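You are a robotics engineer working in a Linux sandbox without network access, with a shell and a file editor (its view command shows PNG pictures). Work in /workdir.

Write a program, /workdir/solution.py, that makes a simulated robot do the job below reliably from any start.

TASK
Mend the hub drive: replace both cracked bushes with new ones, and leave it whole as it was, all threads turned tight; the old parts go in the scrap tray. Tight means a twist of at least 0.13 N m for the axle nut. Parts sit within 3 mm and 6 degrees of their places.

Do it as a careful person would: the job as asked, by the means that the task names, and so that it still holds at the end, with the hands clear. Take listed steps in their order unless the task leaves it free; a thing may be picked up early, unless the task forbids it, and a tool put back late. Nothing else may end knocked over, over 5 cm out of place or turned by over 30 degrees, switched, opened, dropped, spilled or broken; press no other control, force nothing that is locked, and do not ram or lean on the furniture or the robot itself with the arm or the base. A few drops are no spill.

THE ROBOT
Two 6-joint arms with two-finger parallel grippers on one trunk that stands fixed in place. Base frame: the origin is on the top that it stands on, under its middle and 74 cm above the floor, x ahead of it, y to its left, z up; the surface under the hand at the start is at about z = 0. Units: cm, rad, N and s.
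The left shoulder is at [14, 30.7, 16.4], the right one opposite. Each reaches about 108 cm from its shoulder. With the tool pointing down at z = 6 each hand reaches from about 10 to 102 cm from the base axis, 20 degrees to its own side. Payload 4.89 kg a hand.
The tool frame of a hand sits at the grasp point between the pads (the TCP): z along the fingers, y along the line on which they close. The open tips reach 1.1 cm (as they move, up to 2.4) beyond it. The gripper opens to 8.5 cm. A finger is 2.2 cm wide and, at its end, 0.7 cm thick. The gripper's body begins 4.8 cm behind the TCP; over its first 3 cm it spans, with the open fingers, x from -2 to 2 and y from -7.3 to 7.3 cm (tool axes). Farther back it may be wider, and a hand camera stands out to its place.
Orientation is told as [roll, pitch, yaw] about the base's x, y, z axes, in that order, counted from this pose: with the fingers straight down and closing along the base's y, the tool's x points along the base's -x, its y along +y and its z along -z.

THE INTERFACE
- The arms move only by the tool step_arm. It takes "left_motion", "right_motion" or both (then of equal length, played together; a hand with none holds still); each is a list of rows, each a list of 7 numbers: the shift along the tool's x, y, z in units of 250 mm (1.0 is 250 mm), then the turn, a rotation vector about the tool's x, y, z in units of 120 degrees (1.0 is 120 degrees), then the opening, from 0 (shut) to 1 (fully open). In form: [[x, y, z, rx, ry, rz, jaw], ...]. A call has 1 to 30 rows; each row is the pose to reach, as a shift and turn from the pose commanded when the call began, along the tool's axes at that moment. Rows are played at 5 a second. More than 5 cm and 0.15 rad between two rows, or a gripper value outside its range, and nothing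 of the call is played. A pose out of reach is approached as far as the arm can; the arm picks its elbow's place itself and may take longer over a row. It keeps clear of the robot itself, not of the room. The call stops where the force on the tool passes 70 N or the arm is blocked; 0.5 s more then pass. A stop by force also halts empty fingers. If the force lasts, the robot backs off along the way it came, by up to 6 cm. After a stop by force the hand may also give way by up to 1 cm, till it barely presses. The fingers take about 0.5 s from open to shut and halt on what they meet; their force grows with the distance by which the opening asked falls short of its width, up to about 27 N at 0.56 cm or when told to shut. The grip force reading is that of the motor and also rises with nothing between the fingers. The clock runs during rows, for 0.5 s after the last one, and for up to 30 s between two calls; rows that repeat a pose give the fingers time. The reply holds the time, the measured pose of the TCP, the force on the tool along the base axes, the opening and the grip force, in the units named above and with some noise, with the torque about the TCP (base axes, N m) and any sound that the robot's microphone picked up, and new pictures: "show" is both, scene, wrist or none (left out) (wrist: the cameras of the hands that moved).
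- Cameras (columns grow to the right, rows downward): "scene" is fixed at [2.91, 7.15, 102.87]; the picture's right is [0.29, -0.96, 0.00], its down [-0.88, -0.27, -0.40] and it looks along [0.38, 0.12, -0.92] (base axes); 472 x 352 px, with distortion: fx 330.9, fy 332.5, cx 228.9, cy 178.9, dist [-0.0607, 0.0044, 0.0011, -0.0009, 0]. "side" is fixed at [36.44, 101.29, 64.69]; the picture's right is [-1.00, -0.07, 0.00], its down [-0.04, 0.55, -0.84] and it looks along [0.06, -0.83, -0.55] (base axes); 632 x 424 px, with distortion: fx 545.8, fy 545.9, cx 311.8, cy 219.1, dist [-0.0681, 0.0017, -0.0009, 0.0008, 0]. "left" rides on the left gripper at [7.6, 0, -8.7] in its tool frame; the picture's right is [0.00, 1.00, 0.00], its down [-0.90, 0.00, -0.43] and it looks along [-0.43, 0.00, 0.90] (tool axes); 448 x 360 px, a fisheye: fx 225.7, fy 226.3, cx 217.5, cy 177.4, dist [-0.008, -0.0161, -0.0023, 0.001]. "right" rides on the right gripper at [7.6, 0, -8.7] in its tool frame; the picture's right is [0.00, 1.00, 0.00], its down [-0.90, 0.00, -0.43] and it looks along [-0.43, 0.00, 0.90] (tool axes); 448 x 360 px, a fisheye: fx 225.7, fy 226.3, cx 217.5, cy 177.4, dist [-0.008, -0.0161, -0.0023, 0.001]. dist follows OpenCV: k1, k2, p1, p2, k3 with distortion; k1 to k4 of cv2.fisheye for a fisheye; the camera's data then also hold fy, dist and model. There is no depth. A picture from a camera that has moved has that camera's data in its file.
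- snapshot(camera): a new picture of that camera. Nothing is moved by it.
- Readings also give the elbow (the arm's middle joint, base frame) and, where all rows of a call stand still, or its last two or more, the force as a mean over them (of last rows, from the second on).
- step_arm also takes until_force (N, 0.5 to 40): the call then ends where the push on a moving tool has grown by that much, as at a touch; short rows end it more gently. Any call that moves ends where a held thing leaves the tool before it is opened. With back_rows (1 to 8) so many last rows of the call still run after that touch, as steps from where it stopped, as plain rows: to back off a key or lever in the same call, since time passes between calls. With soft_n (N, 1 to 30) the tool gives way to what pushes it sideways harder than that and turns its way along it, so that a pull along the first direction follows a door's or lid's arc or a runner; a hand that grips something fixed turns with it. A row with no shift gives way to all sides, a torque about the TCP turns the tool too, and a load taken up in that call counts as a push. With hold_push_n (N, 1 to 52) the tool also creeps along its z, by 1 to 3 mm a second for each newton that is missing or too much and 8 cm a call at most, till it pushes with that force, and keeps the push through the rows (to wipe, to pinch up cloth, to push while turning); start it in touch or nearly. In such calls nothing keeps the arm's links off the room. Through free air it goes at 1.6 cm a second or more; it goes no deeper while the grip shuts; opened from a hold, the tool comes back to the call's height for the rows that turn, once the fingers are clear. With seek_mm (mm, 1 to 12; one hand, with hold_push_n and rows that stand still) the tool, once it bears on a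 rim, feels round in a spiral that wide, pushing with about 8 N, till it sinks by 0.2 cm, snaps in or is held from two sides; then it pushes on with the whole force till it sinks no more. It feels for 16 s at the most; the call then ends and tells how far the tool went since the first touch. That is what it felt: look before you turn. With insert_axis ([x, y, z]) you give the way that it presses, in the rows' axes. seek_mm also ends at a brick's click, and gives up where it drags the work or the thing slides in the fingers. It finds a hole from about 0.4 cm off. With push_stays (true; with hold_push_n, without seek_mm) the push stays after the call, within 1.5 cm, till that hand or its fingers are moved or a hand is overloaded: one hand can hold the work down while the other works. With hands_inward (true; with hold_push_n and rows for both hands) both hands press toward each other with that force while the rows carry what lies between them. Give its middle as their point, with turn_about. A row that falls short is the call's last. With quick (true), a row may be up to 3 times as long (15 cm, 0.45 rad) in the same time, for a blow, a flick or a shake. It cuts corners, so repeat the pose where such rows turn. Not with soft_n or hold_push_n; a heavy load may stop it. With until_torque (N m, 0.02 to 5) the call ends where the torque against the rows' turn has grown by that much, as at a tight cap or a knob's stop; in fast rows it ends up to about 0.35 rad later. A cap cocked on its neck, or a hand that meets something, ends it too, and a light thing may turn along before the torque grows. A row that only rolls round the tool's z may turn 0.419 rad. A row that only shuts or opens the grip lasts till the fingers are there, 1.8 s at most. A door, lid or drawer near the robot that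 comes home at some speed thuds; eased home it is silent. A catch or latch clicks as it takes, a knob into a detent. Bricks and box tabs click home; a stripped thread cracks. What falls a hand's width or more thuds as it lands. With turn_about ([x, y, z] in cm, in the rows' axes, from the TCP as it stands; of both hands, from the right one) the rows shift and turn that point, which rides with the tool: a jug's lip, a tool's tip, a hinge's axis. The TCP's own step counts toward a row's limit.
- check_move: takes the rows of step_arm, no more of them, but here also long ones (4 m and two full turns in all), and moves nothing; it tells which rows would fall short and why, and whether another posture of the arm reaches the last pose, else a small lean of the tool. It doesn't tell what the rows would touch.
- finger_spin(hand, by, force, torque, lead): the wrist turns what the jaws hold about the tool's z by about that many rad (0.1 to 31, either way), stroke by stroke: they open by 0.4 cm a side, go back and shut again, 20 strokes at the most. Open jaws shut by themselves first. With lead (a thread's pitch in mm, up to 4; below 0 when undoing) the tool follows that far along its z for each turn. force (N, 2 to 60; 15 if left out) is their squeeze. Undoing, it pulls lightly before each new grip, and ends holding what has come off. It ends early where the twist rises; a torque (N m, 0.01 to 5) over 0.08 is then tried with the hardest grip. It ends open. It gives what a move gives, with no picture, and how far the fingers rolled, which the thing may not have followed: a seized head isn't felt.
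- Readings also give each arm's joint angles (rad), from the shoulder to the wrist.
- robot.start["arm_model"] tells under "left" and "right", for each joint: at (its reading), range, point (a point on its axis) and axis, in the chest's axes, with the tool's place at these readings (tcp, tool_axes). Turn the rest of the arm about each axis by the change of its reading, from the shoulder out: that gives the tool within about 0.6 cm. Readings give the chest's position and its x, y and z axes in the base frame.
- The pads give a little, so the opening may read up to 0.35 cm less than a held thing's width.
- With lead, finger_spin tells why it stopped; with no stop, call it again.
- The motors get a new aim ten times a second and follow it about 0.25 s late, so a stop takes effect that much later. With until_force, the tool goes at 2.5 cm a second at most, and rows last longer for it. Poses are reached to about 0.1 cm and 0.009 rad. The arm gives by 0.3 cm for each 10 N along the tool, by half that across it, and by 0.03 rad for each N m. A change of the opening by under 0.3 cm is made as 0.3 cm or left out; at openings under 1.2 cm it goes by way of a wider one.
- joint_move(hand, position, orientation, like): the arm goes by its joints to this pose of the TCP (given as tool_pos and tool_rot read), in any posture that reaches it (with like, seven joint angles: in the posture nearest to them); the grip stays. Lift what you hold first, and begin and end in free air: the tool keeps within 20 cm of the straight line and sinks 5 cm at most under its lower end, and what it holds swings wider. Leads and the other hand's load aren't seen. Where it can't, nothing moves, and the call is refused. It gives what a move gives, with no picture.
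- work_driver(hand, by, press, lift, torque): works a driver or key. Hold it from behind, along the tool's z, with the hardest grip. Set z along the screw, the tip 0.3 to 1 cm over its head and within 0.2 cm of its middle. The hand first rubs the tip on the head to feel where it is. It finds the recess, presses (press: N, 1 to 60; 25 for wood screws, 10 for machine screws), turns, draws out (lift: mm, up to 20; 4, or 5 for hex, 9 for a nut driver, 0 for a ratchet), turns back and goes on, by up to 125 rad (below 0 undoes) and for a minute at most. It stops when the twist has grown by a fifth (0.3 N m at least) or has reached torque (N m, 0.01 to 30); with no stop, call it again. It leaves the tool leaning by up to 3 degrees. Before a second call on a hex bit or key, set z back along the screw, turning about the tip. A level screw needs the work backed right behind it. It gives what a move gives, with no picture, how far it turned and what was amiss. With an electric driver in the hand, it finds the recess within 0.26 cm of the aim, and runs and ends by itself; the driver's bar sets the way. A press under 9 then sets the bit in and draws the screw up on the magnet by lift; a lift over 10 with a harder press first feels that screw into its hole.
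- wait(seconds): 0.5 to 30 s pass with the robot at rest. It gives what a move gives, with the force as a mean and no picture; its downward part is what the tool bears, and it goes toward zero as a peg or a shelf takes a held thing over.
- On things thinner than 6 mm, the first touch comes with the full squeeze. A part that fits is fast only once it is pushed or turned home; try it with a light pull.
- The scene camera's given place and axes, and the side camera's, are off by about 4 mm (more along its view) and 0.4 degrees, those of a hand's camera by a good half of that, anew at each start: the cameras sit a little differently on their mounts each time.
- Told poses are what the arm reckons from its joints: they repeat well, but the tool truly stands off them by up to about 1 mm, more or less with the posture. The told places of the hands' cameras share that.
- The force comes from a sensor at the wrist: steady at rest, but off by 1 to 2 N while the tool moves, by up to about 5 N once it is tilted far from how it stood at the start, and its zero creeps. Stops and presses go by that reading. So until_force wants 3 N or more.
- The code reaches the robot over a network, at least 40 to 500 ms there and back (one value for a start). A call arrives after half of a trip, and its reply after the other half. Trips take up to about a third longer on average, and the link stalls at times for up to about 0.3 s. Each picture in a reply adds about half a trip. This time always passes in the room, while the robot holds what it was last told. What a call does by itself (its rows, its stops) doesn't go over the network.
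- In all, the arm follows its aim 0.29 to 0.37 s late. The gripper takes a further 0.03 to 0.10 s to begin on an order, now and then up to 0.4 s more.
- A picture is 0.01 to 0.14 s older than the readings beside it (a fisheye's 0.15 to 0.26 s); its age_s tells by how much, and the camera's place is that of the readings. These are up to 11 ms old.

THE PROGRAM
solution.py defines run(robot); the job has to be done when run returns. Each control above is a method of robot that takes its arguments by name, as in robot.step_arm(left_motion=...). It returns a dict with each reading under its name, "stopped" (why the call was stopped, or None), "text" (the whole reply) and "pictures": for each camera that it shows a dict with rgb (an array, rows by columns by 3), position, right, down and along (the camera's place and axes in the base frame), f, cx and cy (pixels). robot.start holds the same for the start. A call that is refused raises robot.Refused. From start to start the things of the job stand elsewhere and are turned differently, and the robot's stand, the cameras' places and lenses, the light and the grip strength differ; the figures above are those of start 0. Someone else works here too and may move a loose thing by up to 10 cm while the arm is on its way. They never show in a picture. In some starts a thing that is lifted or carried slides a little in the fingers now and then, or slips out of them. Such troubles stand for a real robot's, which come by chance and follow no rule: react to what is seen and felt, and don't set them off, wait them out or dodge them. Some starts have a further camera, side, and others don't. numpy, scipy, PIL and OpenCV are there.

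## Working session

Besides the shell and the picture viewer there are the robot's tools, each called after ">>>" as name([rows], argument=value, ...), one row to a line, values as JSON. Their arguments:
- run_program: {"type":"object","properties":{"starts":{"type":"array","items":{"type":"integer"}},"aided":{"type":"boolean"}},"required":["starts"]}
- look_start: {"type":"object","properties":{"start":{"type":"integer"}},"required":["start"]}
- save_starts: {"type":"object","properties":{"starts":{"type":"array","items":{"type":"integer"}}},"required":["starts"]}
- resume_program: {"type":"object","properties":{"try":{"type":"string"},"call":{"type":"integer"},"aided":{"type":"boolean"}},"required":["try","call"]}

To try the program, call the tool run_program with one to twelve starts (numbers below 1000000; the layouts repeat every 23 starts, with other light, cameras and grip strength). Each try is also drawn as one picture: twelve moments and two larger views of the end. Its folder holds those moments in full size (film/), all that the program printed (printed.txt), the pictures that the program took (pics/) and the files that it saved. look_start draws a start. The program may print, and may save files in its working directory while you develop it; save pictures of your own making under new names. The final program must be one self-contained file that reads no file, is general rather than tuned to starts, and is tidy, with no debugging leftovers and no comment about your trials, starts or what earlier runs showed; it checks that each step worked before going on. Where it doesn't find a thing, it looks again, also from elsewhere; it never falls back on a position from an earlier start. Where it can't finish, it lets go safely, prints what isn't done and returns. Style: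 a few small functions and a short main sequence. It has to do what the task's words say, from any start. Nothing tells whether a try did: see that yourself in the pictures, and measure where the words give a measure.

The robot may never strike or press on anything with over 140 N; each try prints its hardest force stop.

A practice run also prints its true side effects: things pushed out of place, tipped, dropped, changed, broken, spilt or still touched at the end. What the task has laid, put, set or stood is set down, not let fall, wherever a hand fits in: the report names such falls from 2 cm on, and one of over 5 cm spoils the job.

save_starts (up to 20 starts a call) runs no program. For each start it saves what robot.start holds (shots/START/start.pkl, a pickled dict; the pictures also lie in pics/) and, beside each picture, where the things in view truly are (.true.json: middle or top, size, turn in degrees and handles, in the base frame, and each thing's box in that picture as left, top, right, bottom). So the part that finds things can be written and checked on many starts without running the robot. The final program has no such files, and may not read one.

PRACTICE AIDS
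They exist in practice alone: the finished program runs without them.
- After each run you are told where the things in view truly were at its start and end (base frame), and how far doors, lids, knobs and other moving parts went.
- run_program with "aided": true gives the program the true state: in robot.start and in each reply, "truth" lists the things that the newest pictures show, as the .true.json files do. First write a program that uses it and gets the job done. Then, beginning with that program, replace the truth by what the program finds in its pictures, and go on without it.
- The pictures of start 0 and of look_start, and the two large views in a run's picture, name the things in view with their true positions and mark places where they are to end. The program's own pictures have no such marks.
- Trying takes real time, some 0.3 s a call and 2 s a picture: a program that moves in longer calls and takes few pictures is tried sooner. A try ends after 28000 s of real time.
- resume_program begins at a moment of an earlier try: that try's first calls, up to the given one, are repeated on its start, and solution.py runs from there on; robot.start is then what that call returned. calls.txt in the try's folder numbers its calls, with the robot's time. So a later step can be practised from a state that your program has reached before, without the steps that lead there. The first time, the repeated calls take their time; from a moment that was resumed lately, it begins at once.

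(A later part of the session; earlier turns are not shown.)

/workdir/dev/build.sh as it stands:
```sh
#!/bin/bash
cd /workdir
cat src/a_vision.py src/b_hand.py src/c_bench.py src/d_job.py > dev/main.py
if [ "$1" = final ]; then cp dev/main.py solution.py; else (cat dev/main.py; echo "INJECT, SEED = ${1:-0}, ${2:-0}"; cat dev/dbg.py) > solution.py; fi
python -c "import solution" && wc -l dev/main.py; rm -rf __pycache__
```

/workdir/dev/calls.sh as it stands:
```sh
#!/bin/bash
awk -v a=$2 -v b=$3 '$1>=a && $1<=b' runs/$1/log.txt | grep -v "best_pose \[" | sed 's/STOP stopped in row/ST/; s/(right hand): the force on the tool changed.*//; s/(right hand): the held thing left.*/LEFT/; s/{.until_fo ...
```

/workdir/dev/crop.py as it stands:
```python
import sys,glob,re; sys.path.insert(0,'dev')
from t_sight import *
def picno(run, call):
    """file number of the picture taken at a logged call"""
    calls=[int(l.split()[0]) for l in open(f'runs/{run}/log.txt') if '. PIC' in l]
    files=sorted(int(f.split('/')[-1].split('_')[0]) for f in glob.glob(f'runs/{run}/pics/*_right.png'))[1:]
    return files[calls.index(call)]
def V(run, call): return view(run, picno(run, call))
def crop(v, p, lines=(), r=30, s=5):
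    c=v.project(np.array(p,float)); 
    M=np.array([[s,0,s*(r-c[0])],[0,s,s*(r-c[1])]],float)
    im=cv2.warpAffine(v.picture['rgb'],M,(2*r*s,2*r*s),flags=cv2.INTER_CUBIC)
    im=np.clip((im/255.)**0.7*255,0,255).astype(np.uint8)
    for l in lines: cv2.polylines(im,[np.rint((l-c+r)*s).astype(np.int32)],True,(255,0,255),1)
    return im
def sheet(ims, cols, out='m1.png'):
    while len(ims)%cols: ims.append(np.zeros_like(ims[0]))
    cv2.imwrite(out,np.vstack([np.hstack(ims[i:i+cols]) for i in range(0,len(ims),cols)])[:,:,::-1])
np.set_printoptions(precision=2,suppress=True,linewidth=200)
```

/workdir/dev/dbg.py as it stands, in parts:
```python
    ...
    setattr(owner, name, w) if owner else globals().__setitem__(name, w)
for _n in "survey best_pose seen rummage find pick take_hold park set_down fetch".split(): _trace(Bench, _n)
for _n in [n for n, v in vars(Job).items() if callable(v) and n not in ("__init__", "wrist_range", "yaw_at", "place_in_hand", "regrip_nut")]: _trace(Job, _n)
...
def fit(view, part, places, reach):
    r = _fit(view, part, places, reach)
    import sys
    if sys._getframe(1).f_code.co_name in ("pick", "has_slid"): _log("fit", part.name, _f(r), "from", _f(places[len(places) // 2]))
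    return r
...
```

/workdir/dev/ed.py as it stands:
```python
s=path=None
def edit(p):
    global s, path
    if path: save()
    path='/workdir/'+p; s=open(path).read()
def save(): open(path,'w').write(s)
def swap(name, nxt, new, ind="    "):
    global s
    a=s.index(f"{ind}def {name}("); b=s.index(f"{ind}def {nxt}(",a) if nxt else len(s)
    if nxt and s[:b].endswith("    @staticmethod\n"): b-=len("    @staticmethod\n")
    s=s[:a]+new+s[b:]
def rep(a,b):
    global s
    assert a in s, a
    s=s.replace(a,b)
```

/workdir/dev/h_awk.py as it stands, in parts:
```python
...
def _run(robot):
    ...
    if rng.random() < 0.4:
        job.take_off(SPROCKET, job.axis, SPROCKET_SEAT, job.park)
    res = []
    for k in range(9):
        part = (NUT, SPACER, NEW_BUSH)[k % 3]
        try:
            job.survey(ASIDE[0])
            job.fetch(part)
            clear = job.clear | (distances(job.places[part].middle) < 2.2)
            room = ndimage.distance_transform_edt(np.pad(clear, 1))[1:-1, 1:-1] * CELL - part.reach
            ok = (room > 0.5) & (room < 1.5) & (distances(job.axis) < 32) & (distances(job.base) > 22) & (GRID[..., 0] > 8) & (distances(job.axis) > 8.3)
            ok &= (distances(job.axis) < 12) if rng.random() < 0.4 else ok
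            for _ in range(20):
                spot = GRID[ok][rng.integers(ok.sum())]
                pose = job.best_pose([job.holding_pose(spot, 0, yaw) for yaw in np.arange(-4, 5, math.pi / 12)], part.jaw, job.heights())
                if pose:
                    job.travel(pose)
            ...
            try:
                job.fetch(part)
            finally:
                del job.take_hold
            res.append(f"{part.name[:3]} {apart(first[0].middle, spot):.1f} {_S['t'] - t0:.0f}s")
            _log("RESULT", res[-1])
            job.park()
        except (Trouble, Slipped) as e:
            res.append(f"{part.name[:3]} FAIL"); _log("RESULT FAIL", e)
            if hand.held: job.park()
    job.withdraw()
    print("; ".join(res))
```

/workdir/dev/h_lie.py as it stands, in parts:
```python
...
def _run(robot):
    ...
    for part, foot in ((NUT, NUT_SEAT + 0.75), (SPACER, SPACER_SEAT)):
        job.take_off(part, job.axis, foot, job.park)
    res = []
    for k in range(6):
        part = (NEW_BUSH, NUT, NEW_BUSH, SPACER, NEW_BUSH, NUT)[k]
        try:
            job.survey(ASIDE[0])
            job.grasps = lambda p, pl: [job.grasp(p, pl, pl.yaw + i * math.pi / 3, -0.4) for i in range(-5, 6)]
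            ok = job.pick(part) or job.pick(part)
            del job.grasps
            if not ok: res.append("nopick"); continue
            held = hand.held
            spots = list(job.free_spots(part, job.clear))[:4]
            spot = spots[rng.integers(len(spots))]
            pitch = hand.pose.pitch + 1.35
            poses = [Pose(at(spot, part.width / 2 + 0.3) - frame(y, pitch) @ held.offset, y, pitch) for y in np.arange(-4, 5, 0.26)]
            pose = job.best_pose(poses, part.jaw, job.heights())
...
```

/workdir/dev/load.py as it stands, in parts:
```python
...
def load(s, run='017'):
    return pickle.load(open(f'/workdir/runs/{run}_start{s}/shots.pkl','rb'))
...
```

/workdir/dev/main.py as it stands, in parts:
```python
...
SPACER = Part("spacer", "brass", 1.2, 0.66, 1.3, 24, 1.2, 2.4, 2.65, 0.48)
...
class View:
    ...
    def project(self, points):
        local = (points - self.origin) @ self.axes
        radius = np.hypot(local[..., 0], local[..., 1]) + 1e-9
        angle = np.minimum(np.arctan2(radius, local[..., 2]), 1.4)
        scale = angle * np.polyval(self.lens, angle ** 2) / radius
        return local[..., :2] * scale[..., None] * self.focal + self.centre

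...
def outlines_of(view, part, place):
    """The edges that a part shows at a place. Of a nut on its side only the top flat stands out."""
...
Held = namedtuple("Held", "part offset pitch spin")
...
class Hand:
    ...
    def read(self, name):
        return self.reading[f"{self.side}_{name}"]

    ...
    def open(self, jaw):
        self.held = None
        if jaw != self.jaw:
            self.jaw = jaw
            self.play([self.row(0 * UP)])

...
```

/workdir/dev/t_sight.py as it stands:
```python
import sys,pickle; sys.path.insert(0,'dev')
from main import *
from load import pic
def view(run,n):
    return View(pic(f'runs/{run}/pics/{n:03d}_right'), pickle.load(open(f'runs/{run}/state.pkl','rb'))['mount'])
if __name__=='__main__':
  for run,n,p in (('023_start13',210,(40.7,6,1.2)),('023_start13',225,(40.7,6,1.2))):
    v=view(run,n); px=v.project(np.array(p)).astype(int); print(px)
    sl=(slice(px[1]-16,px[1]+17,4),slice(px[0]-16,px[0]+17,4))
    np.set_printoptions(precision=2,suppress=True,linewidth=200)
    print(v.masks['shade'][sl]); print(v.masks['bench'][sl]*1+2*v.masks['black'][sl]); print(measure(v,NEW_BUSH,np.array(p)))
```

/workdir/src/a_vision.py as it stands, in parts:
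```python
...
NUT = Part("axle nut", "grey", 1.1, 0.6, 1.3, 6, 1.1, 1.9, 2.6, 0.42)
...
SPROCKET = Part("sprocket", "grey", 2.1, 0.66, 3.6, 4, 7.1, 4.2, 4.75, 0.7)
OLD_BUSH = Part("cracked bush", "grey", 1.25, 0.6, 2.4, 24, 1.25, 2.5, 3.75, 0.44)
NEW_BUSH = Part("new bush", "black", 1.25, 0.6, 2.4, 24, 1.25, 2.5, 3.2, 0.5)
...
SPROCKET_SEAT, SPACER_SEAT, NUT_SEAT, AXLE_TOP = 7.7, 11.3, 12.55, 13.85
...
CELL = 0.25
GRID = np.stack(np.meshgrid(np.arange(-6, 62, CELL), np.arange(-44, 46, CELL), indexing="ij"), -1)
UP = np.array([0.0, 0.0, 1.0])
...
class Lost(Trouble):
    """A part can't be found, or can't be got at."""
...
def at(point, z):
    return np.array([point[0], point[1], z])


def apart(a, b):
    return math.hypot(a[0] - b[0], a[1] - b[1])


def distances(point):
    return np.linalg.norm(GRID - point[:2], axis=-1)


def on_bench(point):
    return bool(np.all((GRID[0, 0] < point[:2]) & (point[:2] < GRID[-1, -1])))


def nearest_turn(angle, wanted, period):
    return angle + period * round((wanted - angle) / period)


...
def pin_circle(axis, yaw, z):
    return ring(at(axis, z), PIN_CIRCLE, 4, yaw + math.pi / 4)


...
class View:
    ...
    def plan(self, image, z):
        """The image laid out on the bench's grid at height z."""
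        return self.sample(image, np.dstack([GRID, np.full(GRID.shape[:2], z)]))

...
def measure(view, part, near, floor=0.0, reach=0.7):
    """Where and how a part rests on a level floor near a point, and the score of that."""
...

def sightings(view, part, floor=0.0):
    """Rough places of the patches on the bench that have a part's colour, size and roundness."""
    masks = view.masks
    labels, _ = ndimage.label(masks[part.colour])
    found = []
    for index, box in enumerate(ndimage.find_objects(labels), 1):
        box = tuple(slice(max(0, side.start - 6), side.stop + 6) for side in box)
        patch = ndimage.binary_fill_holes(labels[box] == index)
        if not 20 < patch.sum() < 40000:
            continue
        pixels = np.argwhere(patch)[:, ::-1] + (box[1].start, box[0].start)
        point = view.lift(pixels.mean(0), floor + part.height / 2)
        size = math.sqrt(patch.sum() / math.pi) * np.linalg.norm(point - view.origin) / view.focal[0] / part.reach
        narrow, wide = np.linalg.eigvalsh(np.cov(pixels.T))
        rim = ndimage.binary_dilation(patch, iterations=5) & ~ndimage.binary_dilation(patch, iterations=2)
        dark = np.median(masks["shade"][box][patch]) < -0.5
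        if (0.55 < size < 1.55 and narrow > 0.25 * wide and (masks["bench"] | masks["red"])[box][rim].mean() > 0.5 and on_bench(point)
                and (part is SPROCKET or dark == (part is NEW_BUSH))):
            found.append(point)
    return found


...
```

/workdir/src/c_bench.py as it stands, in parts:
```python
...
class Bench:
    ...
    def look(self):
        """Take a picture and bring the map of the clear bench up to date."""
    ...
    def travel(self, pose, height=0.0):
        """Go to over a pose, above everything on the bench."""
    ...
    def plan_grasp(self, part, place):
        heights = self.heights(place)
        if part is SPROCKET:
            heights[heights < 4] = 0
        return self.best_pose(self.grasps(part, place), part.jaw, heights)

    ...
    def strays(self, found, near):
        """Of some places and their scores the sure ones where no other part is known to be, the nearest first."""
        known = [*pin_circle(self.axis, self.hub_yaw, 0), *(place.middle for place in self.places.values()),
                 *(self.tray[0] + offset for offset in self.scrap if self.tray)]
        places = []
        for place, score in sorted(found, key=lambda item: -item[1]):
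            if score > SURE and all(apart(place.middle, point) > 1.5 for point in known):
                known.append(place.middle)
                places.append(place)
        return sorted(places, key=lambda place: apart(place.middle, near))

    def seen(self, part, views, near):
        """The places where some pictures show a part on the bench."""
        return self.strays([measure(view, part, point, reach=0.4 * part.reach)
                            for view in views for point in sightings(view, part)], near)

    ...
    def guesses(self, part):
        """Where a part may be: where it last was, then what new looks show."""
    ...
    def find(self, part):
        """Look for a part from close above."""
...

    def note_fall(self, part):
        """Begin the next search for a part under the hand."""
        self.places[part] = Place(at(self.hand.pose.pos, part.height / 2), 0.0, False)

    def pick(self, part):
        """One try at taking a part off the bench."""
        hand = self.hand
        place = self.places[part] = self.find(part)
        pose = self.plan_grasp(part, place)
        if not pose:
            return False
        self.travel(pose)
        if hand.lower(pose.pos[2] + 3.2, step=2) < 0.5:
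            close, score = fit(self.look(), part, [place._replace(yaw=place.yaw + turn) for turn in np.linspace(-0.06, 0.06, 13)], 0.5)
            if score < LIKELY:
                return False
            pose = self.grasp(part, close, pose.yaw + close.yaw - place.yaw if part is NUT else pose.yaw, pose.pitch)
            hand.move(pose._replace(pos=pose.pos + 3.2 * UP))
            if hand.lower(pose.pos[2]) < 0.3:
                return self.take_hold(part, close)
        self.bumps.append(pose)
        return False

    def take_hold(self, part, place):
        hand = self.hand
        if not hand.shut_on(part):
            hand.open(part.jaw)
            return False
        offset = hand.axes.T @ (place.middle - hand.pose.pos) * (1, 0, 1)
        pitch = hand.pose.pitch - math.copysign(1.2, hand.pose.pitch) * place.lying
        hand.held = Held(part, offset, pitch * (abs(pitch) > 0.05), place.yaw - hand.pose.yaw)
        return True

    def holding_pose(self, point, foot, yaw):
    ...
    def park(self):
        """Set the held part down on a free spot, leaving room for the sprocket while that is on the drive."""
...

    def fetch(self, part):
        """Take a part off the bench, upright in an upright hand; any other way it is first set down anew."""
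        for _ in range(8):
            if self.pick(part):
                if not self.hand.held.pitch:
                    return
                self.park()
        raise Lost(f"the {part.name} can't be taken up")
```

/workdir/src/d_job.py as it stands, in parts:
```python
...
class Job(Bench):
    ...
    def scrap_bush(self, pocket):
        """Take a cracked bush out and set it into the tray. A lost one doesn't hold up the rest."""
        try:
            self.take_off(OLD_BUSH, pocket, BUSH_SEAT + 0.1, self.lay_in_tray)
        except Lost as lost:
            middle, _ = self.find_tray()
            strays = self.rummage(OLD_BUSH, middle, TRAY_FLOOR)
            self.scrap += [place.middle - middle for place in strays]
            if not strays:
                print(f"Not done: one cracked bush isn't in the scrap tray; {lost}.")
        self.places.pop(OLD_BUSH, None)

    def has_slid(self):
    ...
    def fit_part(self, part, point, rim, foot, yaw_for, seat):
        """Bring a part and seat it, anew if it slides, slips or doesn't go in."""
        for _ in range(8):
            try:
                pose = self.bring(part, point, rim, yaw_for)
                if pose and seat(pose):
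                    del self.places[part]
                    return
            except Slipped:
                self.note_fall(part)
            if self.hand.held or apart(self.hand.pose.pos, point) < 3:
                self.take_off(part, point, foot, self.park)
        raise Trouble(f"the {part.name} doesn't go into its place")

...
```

View /workdir/m1.png

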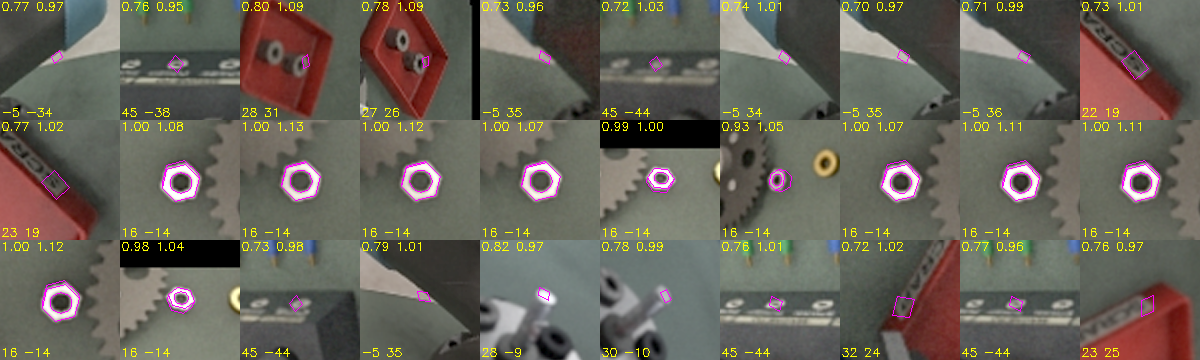

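```bash
cd /workdir && PYTHONPATH=dev python - <<'EOF'
from ed import *
edit('src/a_vision.py')
swap('sightings','tray_in','''def sightings(view, part, floor=0.0):
    """Rough places of the patches that have a part's colour and size and stand mostly free on the bench."""
    masks, z = view.masks, floor + part.height / 2
    radii = np.hypot(*np.mgrid[-36:37, -36:37]) * CELL

    def share(mask, inner, outer):
        kernel = (inner <= radii) & (radii < outer)
        return cv2.filter2D(view.plan(mask, z), -1, kernel / kernel.sum())

    inside = share(masks[part.colour], 0, part.reach)
    around = share(masks["bench"] | masks["red"], part.reach + 0.3, part.reach + 1.2)
    peaks = (inside + around == ndimage.maximum_filter(inside + around, round(2 * part.reach / CELL))) & (inside > 0.5)
    if part is not SPROCKET:
        peaks &= (share(masks["shade"] < -0.5, 0, part.reach) > 0.5) == (part is NEW_BUSH)
    return [at(point, z) for point in GRID[peaks & (around + inside / 4 > (0.8 if part is SPROCKET else 0.95))]]


''','')
a=open('src/a_vision.py').read()
rep(a[a.index('def on_bench'):a.index('def nearest_turn')],'')
rep("np.arange(-6, 62, CELL), np.arange(-44, 46, CELL)","np.arange(0, 62, CELL), np.arange(-41, 46, CELL)")
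edit('src/c_bench.py')
rep('''        known = [*pin_circle(self.axis, self.hub_yaw, 0), *(place.middle for place in self.places.values()),
                 *(self.tray[0] + offset for offset in self.scrap if self.tray)]
''','''        known = [*pin_circle(self.axis, self.hub_yaw, 0), *(self.tray[0] + offset for offset in self.scrap if self.tray)]
        for part, place in self.places.items():
            known.extend(pin_circle(place.middle, place.yaw, 0) if part is SPROCKET else [place.middle])
''')
rep("apart(place.middle, point) > 1.5 for","apart(place.middle, point) > 1.1 for")
swap('find','note_fall','''    def look_down(self, part, guess):
        """The place of a part as seen from above a guess, or else that of the nearest such part in view."""
        pose = self.plan_grasp(part, guess._replace(lying=False))
        if not pose:
            return None
        self.travel(pose)
        self.hand.open(part.jaw)
        view, floor = self.look(), guess.middle[2] - (part.width if guess.lying else part.height) / 2
        place, score = measure(view, part, guess.middle, floor, 0.4 * part.reach)
        for place in [place] if score > 0.8 else self.seen(part, [view], guess.middle):
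            return place._replace(yaw=nearest_turn(place.yaw, guess.yaw, math.pi if place.lying else 2 * math.pi / part.sides))
        return None

''')
rep('''    def pick(self, part):
        """One try at taking a part off the bench."""
        hand = self.hand
        place = self.places[part] = self.find(part)
        pose = self.plan_grasp(part, place)
''','''    def pick(self, part, guess):
        """Follow up a guess, and take hold of the part once a look from above bears its place out."""
        for _ in range(5):
            place = self.look_down(part, guess)
            if not place:
                return False
            if apart(place.middle, guess.middle) < part.reach and self.reach_for(part, place):
                return True
            guess = place
        return False

    def reach_for(self, part, place):
        """Come down to a part on the bench, look once more from close by and take hold of it."""
        hand, pose = self.hand, self.plan_grasp(part, place)
''')
rep('''        hand.held = Held(part, offset, pitch * (abs(pitch) > 0.05), place.yaw - hand.pose.yaw)
''','''        hand.held = Held(part, offset, pitch * (abs(pitch) > 0.05), place.yaw - hand.pose.yaw)
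        self.places.pop(part, None)
''')
swap('fetch',None,'''    def fetch(self, part):
        """Take a part off the bench, upright in an upright hand; any other way it is first set down anew."""
        for _ in range(5):
            if not any(self.pick(part, guess) for guess in self.guesses(part)):
                break
            if not self.hand.held.pitch:
                return
            self.park()
        raise Lost(f"no {part.name} is to be found where it can be taken up")
''')
edit('src/d_job.py')
rep('''                    del self.places[part]
''','')
rep('''        self.places.pop(OLD_BUSH, None)
''','')
save()
EOF
sed -i 's/"survey best_pose seen rummage find pick take_hold/"survey best_pose seen rummage look_down reach_for pick take_hold/; s/in ("pick", "has_slid")/in ("reach_for", "has_slid")/' dev/dbg.py
sed -i 's/ok = job.pick(part) or job.pick(part)/ok = any(job.pick(part, g) for g in job.guesses(part))/' dev/h_lie.py
python - <<'EOF'
s=open('/workdir/dev/h_awk.py').read()
s=s.replace("clear = job.clear | (distances(job.places[part].middle) < 2.2)","clear = job.clear | (distances(hand.pose.pos) < 2.2)")
open('/workdir/dev/h_awk.py','w').write(s)
EOF
dev/build.sh; cat > dev/t1.py <<'EOF'
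import sys; sys.path.insert(0,'dev')
from crop import *
def best(v,part,p,floor=0):
    S=sightings(v,part,floor); S=[s for s in S if apart(s,p)<part.reach]
    return round(float(max([measure(v,part,s,floor,3.5 if floor else 0.4*part.reach)[1] for s in S] or [0])),2)
for run,p,k in (('029_start8',(48,-7.4),2),('029_start19',(25.7,18.1),3)):
    L=open(f'runs/{run}/log.txt').read().split('TEST axle nut')[k]
    calls=[int(l.split()[0]) for l in L.split('\n') if '. PIC' in l]
    print(run,[best(V(run,c),NUT,p) for c in calls[:5]])
for d in sorted(glob.glob('runs/02[0346]_start*')):
    run=d[5:]; ax=pickle.load(open(d+'/state.pkl','rb'))['axis']
    calls=[int(l.split()[0]) for l in open(d+'/log.txt') if '. PIC' in l][:4]
    vs=[V(run,c) for c in calls]
    print(run,[best(v,SPROCKET,ax,SPROCKET_SEAT) for v in vs],sum(len(sightings(v,SPROCKET,SPROCKET_SEAT)) for v in vs),end=' | ')
EOF
python dev/t1.py
```

```text
1004 dev/main.py
029_start8 [0.92, 0.79, 0.0, 0.0, 0.69]
029_start19 [1.0, 0.0, 0.99, 0.96, 0.7]
020_start1 [0.8, 0.99, 0.99, 0.8] 7 | 020_start14 [0.83, 0.96, 0.97, 0.0] 11 | 020_start2 [0.88, 0.98, 0.99, 0.0] 6 | 020_start3 [0.9, 0.98, 0.48, 0.58] 11 | 020_start4 [0.8, 0.97, 0.98, 0.0] 10 | 020_start5 [0.92, 0.98, 0.52, 0.61] 11 | 020_start7 [0.83, 0.96, 0.97, 0.0] 10 | 020_start8 [0.87, 0.95, 0.55, 0.62] 10 | 023_start1 [0.82, 0.99, 0.98, 0.81] 8 | 023_start10 [0.84, 0.98, 0.98, 0.0] 10 | 023_start11 [0.91, 0.98, 0.52, 0.63] 16 | 023_start12 [0.83, 0.97, 0.96, 0.0] 12 | 023_start13 [0.93, 0.99, 0.48, 0.6] 13 | 023_start14 [0.82, 0.96, 0.97, 0.0] 13 | 023_start15 [0.91, 0.96, 0.5, 0.59] 14 | 023_start16 [0.86, 0.99, 0.99, 0.0] 12 | 023_start17 [0.91, 0.99, 0.52, 0.61] 12 | 023_start18 [0.83, 0.99, 0.99, 0.0] 11 | 023_start19 [0.81, 0.96, 0.97, 0.0] 12 | 023_start9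 [0.87, 0.99, 0.99, 0.0] 12 | 024_start0 [0.84, 0.9, 0.98, 0.78] 8 | 024_start10 [0.84, 0.98, 0.98, 0.0] 11 | 024_start13 [0.93, 0.99, 0.47, 0.62] 13 | 024_start18 [0.82, 0.99, 0.99, 0.0] 11 | 024_start2 [0.87, 0.98, 0.99, 0.8] 9 | 024_start20 [0.89, 0.98, 0.48, 0.56] 10 | 024_start21 [0.9, 0.96, 0.53, 0.62] 11 | 024_start22 [0.88, 0.97, 0.98, 0.0] 13 | 024_start4 [0.8, 0.97, 0.98, 0.0] 12 | 024_start6 [0.81, 0.96, 0.96, 0.0] 12 | 026_start0 [0.83, 0.9, 0.98, 0.78] 8 | 026_start13 [0.93, 0.99, 0.48, 0.6] 12 | 026_start20 [0.88, 0.98, 0.51, 0.53] 11 | 026_start21 [0.9, 0.97, 0.54, 0.63] 11 | 026_start22 [0.86, 0.97, 0.98, 0.0] 14 | 026_start6 [0.82, 0.96, 0.96, 0.0] 12 | 
```

```bash
cd /workdir && sed -i 's/            res.append(f"{part.name\[:3\]} FAIL"); _log("RESULT FAIL", e)/            res.append(f"{part.name[:3]} {type(e).__name__}"); _log("RESULT FAIL", e)\n            if isinstance(e, Slipped): job.note_fall(part)/' dev/h_awk.py dev/h_lie.py && dev/build.sh && cat dev/h_awk.py >> solution.py && python -c "import solution"
```

```text
1004 dev/main.py
```

>>> run_program(starts=[8,19,10,14,16,18], aided=true)

```text
start 8: the program ran to its end; ended at 1360 s after 724 calls; force stops 0; side effects: none; picture: runs/030_start8/film.png
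truly, at the start (base frame, cm): new bush middle [22.4, -13.1, 1.2], turned -93.0 degrees; new bush middle [18.4, -21.3, 1.2], turned -115.0 degrees; chain sprocket middle [31.5, 3.0, 9.5], turned -90.0 degrees; axle spacer middle [31.5, 3.0, 11.9], turned -90.0 degrees; axle nut middle [31.5, 3.0, 13.2], turned -90.0 degrees; scrap top [28.5, 23.5, 0.4], turned -71.0 degrees; leaflet middle [53.9, 15.4, 13.3], turned -90.0 degrees; scrap tray middle [28.5, 23.5, 1.8], turned -71.0 degrees
truly, at the end (base frame, cm): new bush middle [25.4, -4.7, 1.2], turned -60.0 degrees; new bush middle [38.6, 14.5, 1.2], turned -64.0 degrees; chain sprocket middle [31.5, 3.1, 9.5], turned -90.0 degrees; axle spacer middle [19.9, 4.1, 0.7], turned -155.0 degrees; axle nut middle [20.7, 11.6, 0.7], turned -124.0 degrees; scrap top [28.5, 23.5, 0.4], turned -71.0 degrees; leaflet middle [54.1, 15.7, 13.3], turned -90.0 degrees; scrap tray middle [28.5, 23.5, 1.8], turned -71.0 degrees
axl 0.1 19s; spa 0.1 55s; new 0.0 52s; axl 0.0 71s; spa 0.1 55s; new 0.1 54s; axl 0.1 66s; spa 0.1 19s; new 18.1 66s
injected 0 slips 0

start 19: the program ran to its end; ended at 1355 s after 704 calls; force stops 0; side effects: none; picture: runs/030_start19/film.png
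truly, at the start (base frame, cm): new bush middle [18.3, -18.6, 1.2], turned -35.0 degrees; new bush middle [25.8, -9.2, 1.2], turned -3.0 degrees; chain sprocket middle [31.5, 8.0, 9.5], turned -90.0 degrees; axle spacer middle [31.5, 8.0, 11.9], turned -90.0 degrees; axle nut middle [31.5, 8.0, 13.2], turned -90.0 degrees; scrap top [20.4, 24.0, 0.4], turned -106.0 degrees; leaflet middle [55.7, 0.6, 13.3], turned -82.0 degrees; scrap tray middle [20.4, 24.0, 1.8], turned -106.0 degrees
truly, at the end (base frame, cm): new bush middle [30.7, -3.7, 1.2], turned 31.0 degrees; new bush middle [41.6, -2.1, 1.3], turned -119.0 degrees; new bush middle [29.0, 10.5, 7.9], turned -90.0 degrees; new bush middle [29.0, 5.5, 7.9], turned -90.0 degrees; chain sprocket middle [38.3, 30.8, 1.8], turned -91.0 degrees; axle spacer middle [42.7, 17.2, 1.2], turned 27.0 degrees; axle nut middle [20.1, 6.2, 0.7], turned 11.0 degrees; cracked bush middle [34.0, 5.5, 7.9], turned -90.0 degrees; cracked bush middle [34.0, 10.5, 7.9], turned -90.0 degrees; scrap top [20.4, 24.0, 0.4], turned -106.0 degrees; leaflet middle [55.8, 0.6, 13.3], turned -82.0 degrees; scrap tray middle [20.4, 24.0, 1.8], turned -106.0 degrees; blue plug middle [39.4, -36.6, 0.7], turned -90.0 degrees
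axl 0.1 68s; spa Slipped; new 0.1 36s; axl 0.1 30s; spa Slipped; new 0.0 51s; new Slipped; axl 0.1 21s; spa Lost; new 0.1 18s
injected 0 slips 3

start 10: the program ran to its end; ended at 1263 s after 657 calls; force stops 0; side effects: none; picture: runs/030_start10/film.png
truly, at the start (base frame, cm): new bush middle [31.6, -4.4, 1.2], turned 86.0 degrees; new bush middle [15.1, 12.9, 1.2], turned 42.0 degrees; chain sprocket middle [31.5, 8.0, 9.5], turned -90.0 degrees; axle spacer middle [31.5, 8.0, 11.9], turned -90.0 degrees; axle nut middle [31.5, 8.0, 13.2], turned -90.0 degrees; scrap top [28.0, 27.2, 0.4], turned -109.0 degrees; leaflet middle [54.8, -2.3, 13.3], turned -88.0 degrees
truly, at the end (base frame, cm): new bush middle [12.2, 12.2, 1.2], turned 163.0 degrees; new bush middle [20.0, 7.9, 1.2], turned 45.0 degrees; new bush middle [29.0, 10.5, 7.9], turned -90.0 degrees; new bush middle [29.0, 5.5, 7.9], turned -90.0 degrees; chain sprocket middle [16.3, -7.5, 1.8], turned -90.0 degrees; axle spacer middle [37.4, -3.5, 0.7], turned -108.0 degrees; axle nut middle [31.5, -5.3, 0.7], turned -155.0 degrees; cracked bush middle [34.0, 5.5, 7.9], turned -90.0 degrees; cracked bush middle [34.0, 10.5, 7.9], turned -90.0 degrees; scrap top [28.0, 27.2, 0.4], turned -109.0 degrees; scrap tray middle [28.0, 27.2, 1.8], turned -109.0 degrees; leaflet middle [54.8, -2.3, 13.3], turned -88.0 degrees
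axl 0.1 55s; spa 0.2 62s; new 0.1 17s; axl 0.1 21s; spa 0.0 55s; new 2.9 17s; axl 0.1 40s; spa 0.1 68s; new 0.1 20s
injected 0 slips 0

start 14: the program ran to its end; ended at 1539 s after 694 calls; force stops 0; side effects: none; picture: runs/030_start14/film.png
truly, at the start (base frame, cm): new bush middle [2.4, -7.7, 1.2], turned 20.0 degrees; new bush middle [30.9, -17.3, 1.2], turned 154.0 degrees; chain sprocket middle [31.5, 8.0, 9.5], turned -90.0 degrees; axle spacer middle [31.5, 8.0, 11.9], turned -90.0 degrees; axle nut middle [31.5, 8.0, 13.2], turned -90.0 degrees; scrap top [27.8, 29.8, 0.4], turned -60.0 degrees; leaflet middle [58.1, 21.6, 13.3], turned -82.0 degrees
truly, at the end (base frame, cm): new bush middle [43.5, 6.2, 1.2], turned 78.0 degrees; new bush middle [23.7, 0.0, 1.2], turned -117.0 degrees; new bush middle [29.0, 10.5, 7.9], turned -90.0 degrees; new bush middle [29.0, 5.5, 7.9], turned -90.0 degrees; chain sprocket middle [44.4, -9.5, 1.8], turned -90.0 degrees; axle spacer middle [42.9, 13.6, 0.7], turned -127.0 degrees; axle nut middle [33.2, -3.5, 0.7], turned 116.0 degrees; cracked bush middle [34.0, 5.5, 7.9], turned -90.0 degrees; cracked bush middle [34.0, 10.5, 7.9], turned -90.0 degrees; scrap top [27.8, 29.8, 0.4], turned -60.0 degrees; leaflet middle [58.1, 21.6, 13.3], turned -82.0 degrees; scrap tray middle [27.8, 29.8, 1.8], turned -60.0 degrees
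axl 0.1 63s; spa 0.1 43s; new 0.0 43s; axl 6.2 63s; spa 0.2 66s; new 22.6 24s; axl 0.1 22s; spa 0.1 96s; new 0.1 62s
injected 0 slips 0

start 16: the program ran to its end; ended at 1398 s after 678 calls; force stops 0; side effects: none; picture: runs/030_start16/film.png
truly, at the start (base frame, cm): new bush middle [20.9, -14.7, 1.2], turned 68.0 degrees; new bush middle [20.6, -6.9, 1.2], turned -125.0 degrees; chain sprocket middle [31.5, 8.0, 9.5], turned -90.0 degrees; axle spacer middle [31.5, 8.0, 11.9], turned -90.0 degrees; axle nut middle [31.5, 8.0, 13.2], turned -90.0 degrees; scrap top [23.0, 22.1, 0.4], turned -85.0 degrees; leaflet middle [56.8, 6.5, 13.3], turned -92.0 degrees
truly, at the end (base frame, cm): new bush middle [20.9, -14.7, 1.2], turned 68.0 degrees; new bush middle [19.7, 8.1, 1.2], turned 4.0 degrees; chain sprocket middle [31.4, 8.0, 9.5], turned -90.0 degrees; axle spacer middle [39.4, 23.8, 0.7], turned -84.0 degrees; axle nut middle [34.8, 20.0, 0.7], turned -64.0 degrees; scrap top [23.2, 22.6, 0.4], turned -83.0 degrees; scrap tray middle [23.2, 22.6, 1.8], turned -83.0 degrees; leaflet middle [56.8, 6.5, 13.3], turned -92.0 degrees
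axl 0.2 66s; spa 0.2 60s; new 0.0 21s; axl 0.1 60s; spa 0.0 61s; new 0.2 23s; axl 0.2 60s; spa 0.1 55s; new 0.1 19s
injected 0 slips 0

start 18: the program ran to its end; ended at 1426 s after 738 calls; force stops 0; side effects: none; picture: runs/030_start18/film.png
truly, at the start (base frame, cm): new bush middle [20.9, -11.7, 1.2], turned 105.0 degrees; new bush middle [39.2, -16.3, 1.2], turned 161.0 degrees; chain sprocket middle [31.5, 13.0, 9.5], turned -90.0 degrees; axle spacer middle [31.5, 13.0, 11.9], turned -90.0 degrees; axle nut middle [31.5, 13.0, 13.2], turned -90.0 degrees; scrap top [18.6, 15.8, 0.4], turned -77.0 degrees; leaflet middle [60.1, 6.7, 13.3], turned -101.0 degrees
truly, at the end (base frame, cm): new bush middle [43.1, 7.8, 1.2], turned -4.0 degrees; new bush middle [39.2, -16.3, 1.2], turned 161.0 degrees; chain sprocket middle [31.4, 13.0, 9.5], turned -90.0 degrees; axle spacer middle [43.4, 14.0, 0.7], turned -32.0 degrees; axle nut middle [43.5, 20.5, 0.7], turned -34.0 degrees; scrap top [18.3, 16.6, 0.4], turned -75.0 degrees; leaflet middle [60.1, 6.7, 13.3], turned -101.0 degrees; scrap tray middle [18.3, 16.6, 1.8], turned -75.0 degrees
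axl 0.0 20s; spa 0.1 54s; new 0.1 56s; axl 0.0 106s; spa 0.0 53s; new 0.1 19s; axl 0.2 53s; spa 0.0 53s; new 0.0 53s
injected 0 slips 0
```

```bash
cd /workdir && sed -i 's/np.arange(0, 62, CELL), np.arange(-41, 46, CELL)/np.arange(-6, 62, CELL), np.arange(-41, 46, CELL)/' src/a_vision.py; grep -B2 "left the tool" runs/030_start19/log.txt | cut -c1-140| sed 's/  */ /g'; grep "TEST\|RESULT" runs/030_start19/log.txt | cut -c1-110 | sed 's/  */ /g' | tail -7; a=$(grep "RESULT axl" runs/030_start19/log.txt | tail -1 | awk '{print $1}');  dev/calls.sh 030_start19 $a $((a+90)) | grep -v "\. r.*[0-9] $\|> \(pick\|look_down\|reach_for\|seen\|set_down\)\|PIC\|tray_in" | cut -c1-150 | head -50
```

```text
 212 412 . r [24.3, 0.1, 17.53] [0.007, -0.002, 0.974] F [0.5, 0.2, -0.1] Tz 0.02 gap 2.37 
 212 412 > set_down 2.71
 213 416 . r [24.33, -0.01, 9.68] [0.0, -0.003, 0.972] F [0.7, -0.2, 0.6] Tz 0.05 gap 0.0 {'until_force': 6} STOP stopped in row 5 (right
--
 381 658 < best_pose Po([46.75 23.51 2.69],-1.38,0.00)
 382 664 . r [19.61, -5.61, 17.54] [0.002, 0.002, 0.786] F [0.6, 0.2, -0.6] Tz -0.02 gap 2.37 
 383 668 . r [43.09, 19.54, 17.6] [0.003, 0.0, -1.091] F [0.2, -0.6, 0.5] Tz 0.01 gap 0.0 STOP stopped in row 15 (right hand): the held t
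--
 444 774 > best_pose [Po([31.5 20.5 3.22],-4.00,0.00),Po([31.5 20.5 3.22],-3.74,0.00),Po([31.5 20.5 3.22],-3.48,0.00),Po([31.5 
 445 774 < best_pose Po([31.5 20.5 3.22],0.97,0.00)
 446 776 . r [31.4, -3.67, 18.06] [-0.002, 0.003, 1.309] F [0.0, 0.1, 0.0] Tz -0.02 gap 0.0 STOP stopped in row 9 (right hand): the held
 444 774 RESULT new 0.0 51s
 446 776 RESULT FAIL 
 476 832 TEST axle nut [33. 17.25] from axis 9.4
 489 853 RESULT axl 0.1 21s
 600 1139 RESULT FAIL no spacer is to be found where it can be taken up
 678 1303 TEST new bush [29. 16.75] from axis 9.1
 691 1320 RESULT new 0.1 18s
 489 853 < take_hold True
 489 853 < reach_for True
 489 853 < pick True
 489 853 RESULT axl 0.1 21s
 489 853 > park
 490 853 < best_pose Po([19.93 6.27 2.72],-0.33,0.00)
 496 871 < set_down True
 496 871 > survey [0. 0. 0.]
 500 878 . TRUE axle nut (20.1, 6.2, 0.7) 11.0 0
 506 886 > fetch spacer
 507 886 < best_pose Po([42.52 19.87 2.77],-0.52,-0.30)
 510 891 < seen []
 510 891 < pick False
 510 891 > survey [0. 0. 0.]
 520 906 < seen []
 520 906 > rummage spacer [31.49 7.99 0. ] 8.00
 526 919 < rummage []
 526 919 > rummage spacer [38.25 30.75 1.8 ] 2.15
 533 942 < rummage []
 533 942 > rummage spacer [20.34 23.99 0. ] 0.40
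 540 967 < rummage []
 540 967 > survey [-5. -5. 0.]
 550 988 < seen []
 550 988 > rummage spacer [31.49 7.99 0. ] 8.00
 556 1001 < rummage []
 556 1001 > rummage spacer [38.25 30.75 1.8 ] 2.15
 563 1028 < rummage []
 563 1028 > rummage spacer [20.32 23.87 0. ] 0.40
 570 1053 < rummage []
 570 1053 > survey [ 4. 14. 0.]
```

```bash
cd /workdir && dev/build.sh; grep "TRUE axle spacer" runs/030_start19/log.txt | tail -3; cat > dev/t1.py <<'EOF'
import sys; sys.path.insert(0,'dev')
from crop import *
ims=[]; p=(42.7,17.2,1.2); run='030_start19'
calls=[int(l.split()[0]) for l in open(f'runs/{run}/log.txt') if '. PIC' in l]
for c in [c for c in calls if 506<c<521 or 540<c<551][:8]:
    v=V(run,c); pl,sc=measure(v,SPACER,np.array(p),0,0.5)
    print(c,pl,round(sc,2),sightings(v,SPACER))
    ims.append(crop(v,p,[l for l,_ in outlines_of(v,SPACER,pl)],30,4))
    ims[-1][:61,:61]=255*cv2.getRectSubPix(v.masks['brass'].astype(np.float32),(61,61),v.project(np.array(p)))[...,None]
sheet(ims,4)
EOF
python dev/t1.py
```

```text
1004 dev/main.py
 217   423  . TRUE axle spacer (19.6, -5.6, 0.7) -83.0 180
 387   675  . TRUE axle spacer (42.7, 17.2, 1.2) 27.0 34
 450   783  . TRUE axle spacer (42.7, 17.2, 1.2) 27.0 33
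510 Place(middle=array([42.86, 16.95,  0.65]), yaw=0.0, lying=False) 0.86 []
514 Place(middle=array([42.56, 17.06,  1.2 ]), yaw=np.float64(2.3000000000000003), lying=True) 0.82 []
516 Place(middle=array([42.64, 17.32,  0.65]), yaw=0.0, lying=False) 0.8 []
518 Place(middle=array([42.74, 17.43,  0.65]), yaw=0.0, lying=False) 0.7 []
520 Place(middle=array([43.44, 17.14,  1.2 ]), yaw=np.float64(2.9), lying=True) 0.03 []
544 Place(middle=array([42.41, 17.09,  1.2 ]), yaw=np.float64(2.18), lying=True) 0.86 []
546 Place(middle=array([42.73, 17.27,  0.65]), yaw=0.0, lying=False) 0.75 []
548 Place(middle=array([42.12, 17.15,  1.2 ]), yaw=np.float64(0.8), lying=True) 0.65 []
```

View /workdir/m1.png

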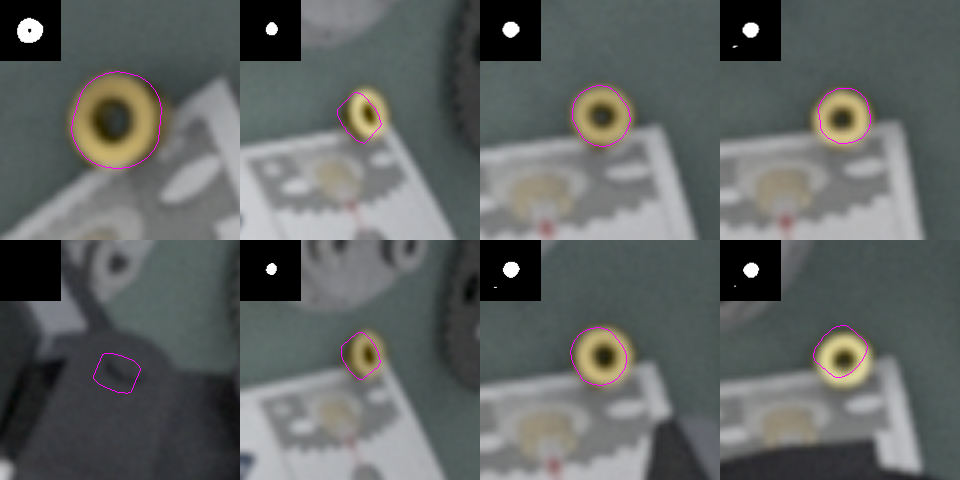

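```bash
cd /workdir && PYTHONPATH=dev python - <<'EOF'
from ed import *
edit('src/a_vision.py')
rep('''"""Rough places of the patches that have a part's colour and size and stand mostly free on the bench."""''','''"""Rough places of patches of a part's colour and size: the five that stand freest on the bench."""''')
rep('''    return [at(point, z) for point in GRID[peaks & (around + inside / 4 > (0.8 if part is SPROCKET else 0.95))]]
''','''    return [at(point, z) for point in GRID[peaks][np.argsort((around + inside / 4)[peaks])[-5:]]]
''')
save()
EOF
dev/build.sh; python dev/t1.py | cut -c1-200; cat > dev/cand.py <<'EOF'
METHODS={'now':main.sightings}
EOF
time OMP_NUM_THREADS=1 python dev/evset.py 12; python - <<'EOF'
import pickle,sys; sys.path.insert(0,'/workdir/dev')
import main, numpy as np
R=pickle.load(open('/workdir/dev/ev.pkl','rb'))
for name in ('axle spacer','new bush','chain sprocket'):
    print(name,[(f[0],f[1],np.round(f[2].middle[:2]).tolist(),f[2].lying) for x in R if x[0]==name for f in x[5]][:14])
EOF
```

```text
1004 dev/main.py
510 Place(middle=array([42.86, 16.95,  0.65]), yaw=0.0, lying=False) 0.86 [array([42.5 , 17.  ,  0.65])]
514 Place(middle=array([42.56, 17.06,  1.2 ]), yaw=np.float64(2.3000000000000003), lying=True) 0.82 [array([42.25, 17.5 ,  0.65])]
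516 Place(middle=array([42.64, 17.32,  0.65]), yaw=0.0, lying=False) 0.8 [array([42.5 , 17.25,  0.65])]
518 Place(middle=array([42.74, 17.43,  0.65]), yaw=0.0, lying=False) 0.7 [array([42.5 , 17.25,  0.65])]
520 Place(middle=array([43.44, 17.14,  1.2 ]), yaw=np.float64(2.9), lying=True) 0.03 []
544 Place(middle=array([42.41, 17.09,  1.2 ]), yaw=np.float64(2.18), lying=True) 0.86 [array([42.25, 17.5 ,  0.65])]
546 Place(middle=array([42.73, 17.27,  0.65]), yaw=0.0, lying=False) 0.75 [array([59.25,  1.5 ,  0.65]), array([59.5 ,  1.75,  0.65]), array([42.25, 17.25,  0.65])]
548 Place(middle=array([42.12, 17.15,  1.2 ]), yaw=np.float64(0.8), lying=True) 0.65 [array([42.25, 17.25,  0.65])]
axle nut       now    true 88 hit 64 cands 595 false 22
axle spacer    now    true 94 hit 60 cands 100 false 3
new bush       now    true 231 hit 179 cands 595 false 11
cracked bush   now    true 19 hit 16 cands 595 false 38
chain sprocket now    true 34 hit 30 cands 594 false 0
axle spacer [('020_start1', 9, [53.0, -39.0], True), ('020_start1', 9, [31.0, 32.0], False), ('023_start18', 16, [35.0, 21.0], True)]
new bush [('023_start10', 199, [63.0, 31.0], True), ('023_start9', 230, [29.0, 31.0], True), ('027_start12', 155, [55.0, -14.0], True), ('027_start2', 247, [-1.0, -15.0], True), ('027_start2', 276, [-7.0, -35.0], True), ('027_start2', 276, [-1.0, -12.0], True), ('027_start7', 291, [-7.0, -35.0], True), ('027_start7', 291, [-7.0, -35.0], True), ('028_start5', 268, [14.0, 30.0], True), ('029_start11', 304, [11.0, -38.0], False), ('029_start4', 268, [27.0, -43.0], True)]
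chain sprocket []
real	1m20.400s
user	2m28.119s
sys	0m8.270s
```

```bash
cd /workdir && PYTHONPATH=dev python - <<'EOF'
from ed import *
edit('src/a_vision.py')
rep('''    peaks = (inside + around == ndimage.maximum_filter(inside + around, round(2 * part.reach / CELL))) & (inside > 0.5)
''','''    peaks = inside + around == ndimage.maximum_filter(inside + around, round(2 * part.reach / CELL))
    peaks &= (inside > 0.5) & (around > 0.5)
''')
save()
EOF
dev/build.sh; python dev/t1.py | sed 's/.*lying=//' | cut -c1-100;  time OMP_NUM_THREADS=1 python dev/evset.py 12
```

```text
1005 dev/main.py
False) 0.86 [array([42.5 , 17.  ,  0.65])]
True) 0.82 []
False) 0.8 [array([42.5 , 17.25,  0.65])]
False) 0.7 [array([42.5 , 17.25,  0.65])]
True) 0.03 []
True) 0.86 []
False) 0.75 [array([42.25, 17.25,  0.65])]
True) 0.65 [array([42.25, 17.25,  0.65])]
axle nut       now    true 88 hit 64 cands 554 false 23
axle spacer    now    true 94 hit 59 cands 72 false 0
new bush       now    true 231 hit 179 cands 334 false 6
cracked bush   now    true 19 hit 16 cands 537 false 37
chain sprocket now    true 34 hit 29 cands 368 false 0
real	1m3.835s
user	1m52.272s
sys	0m7.259s
```

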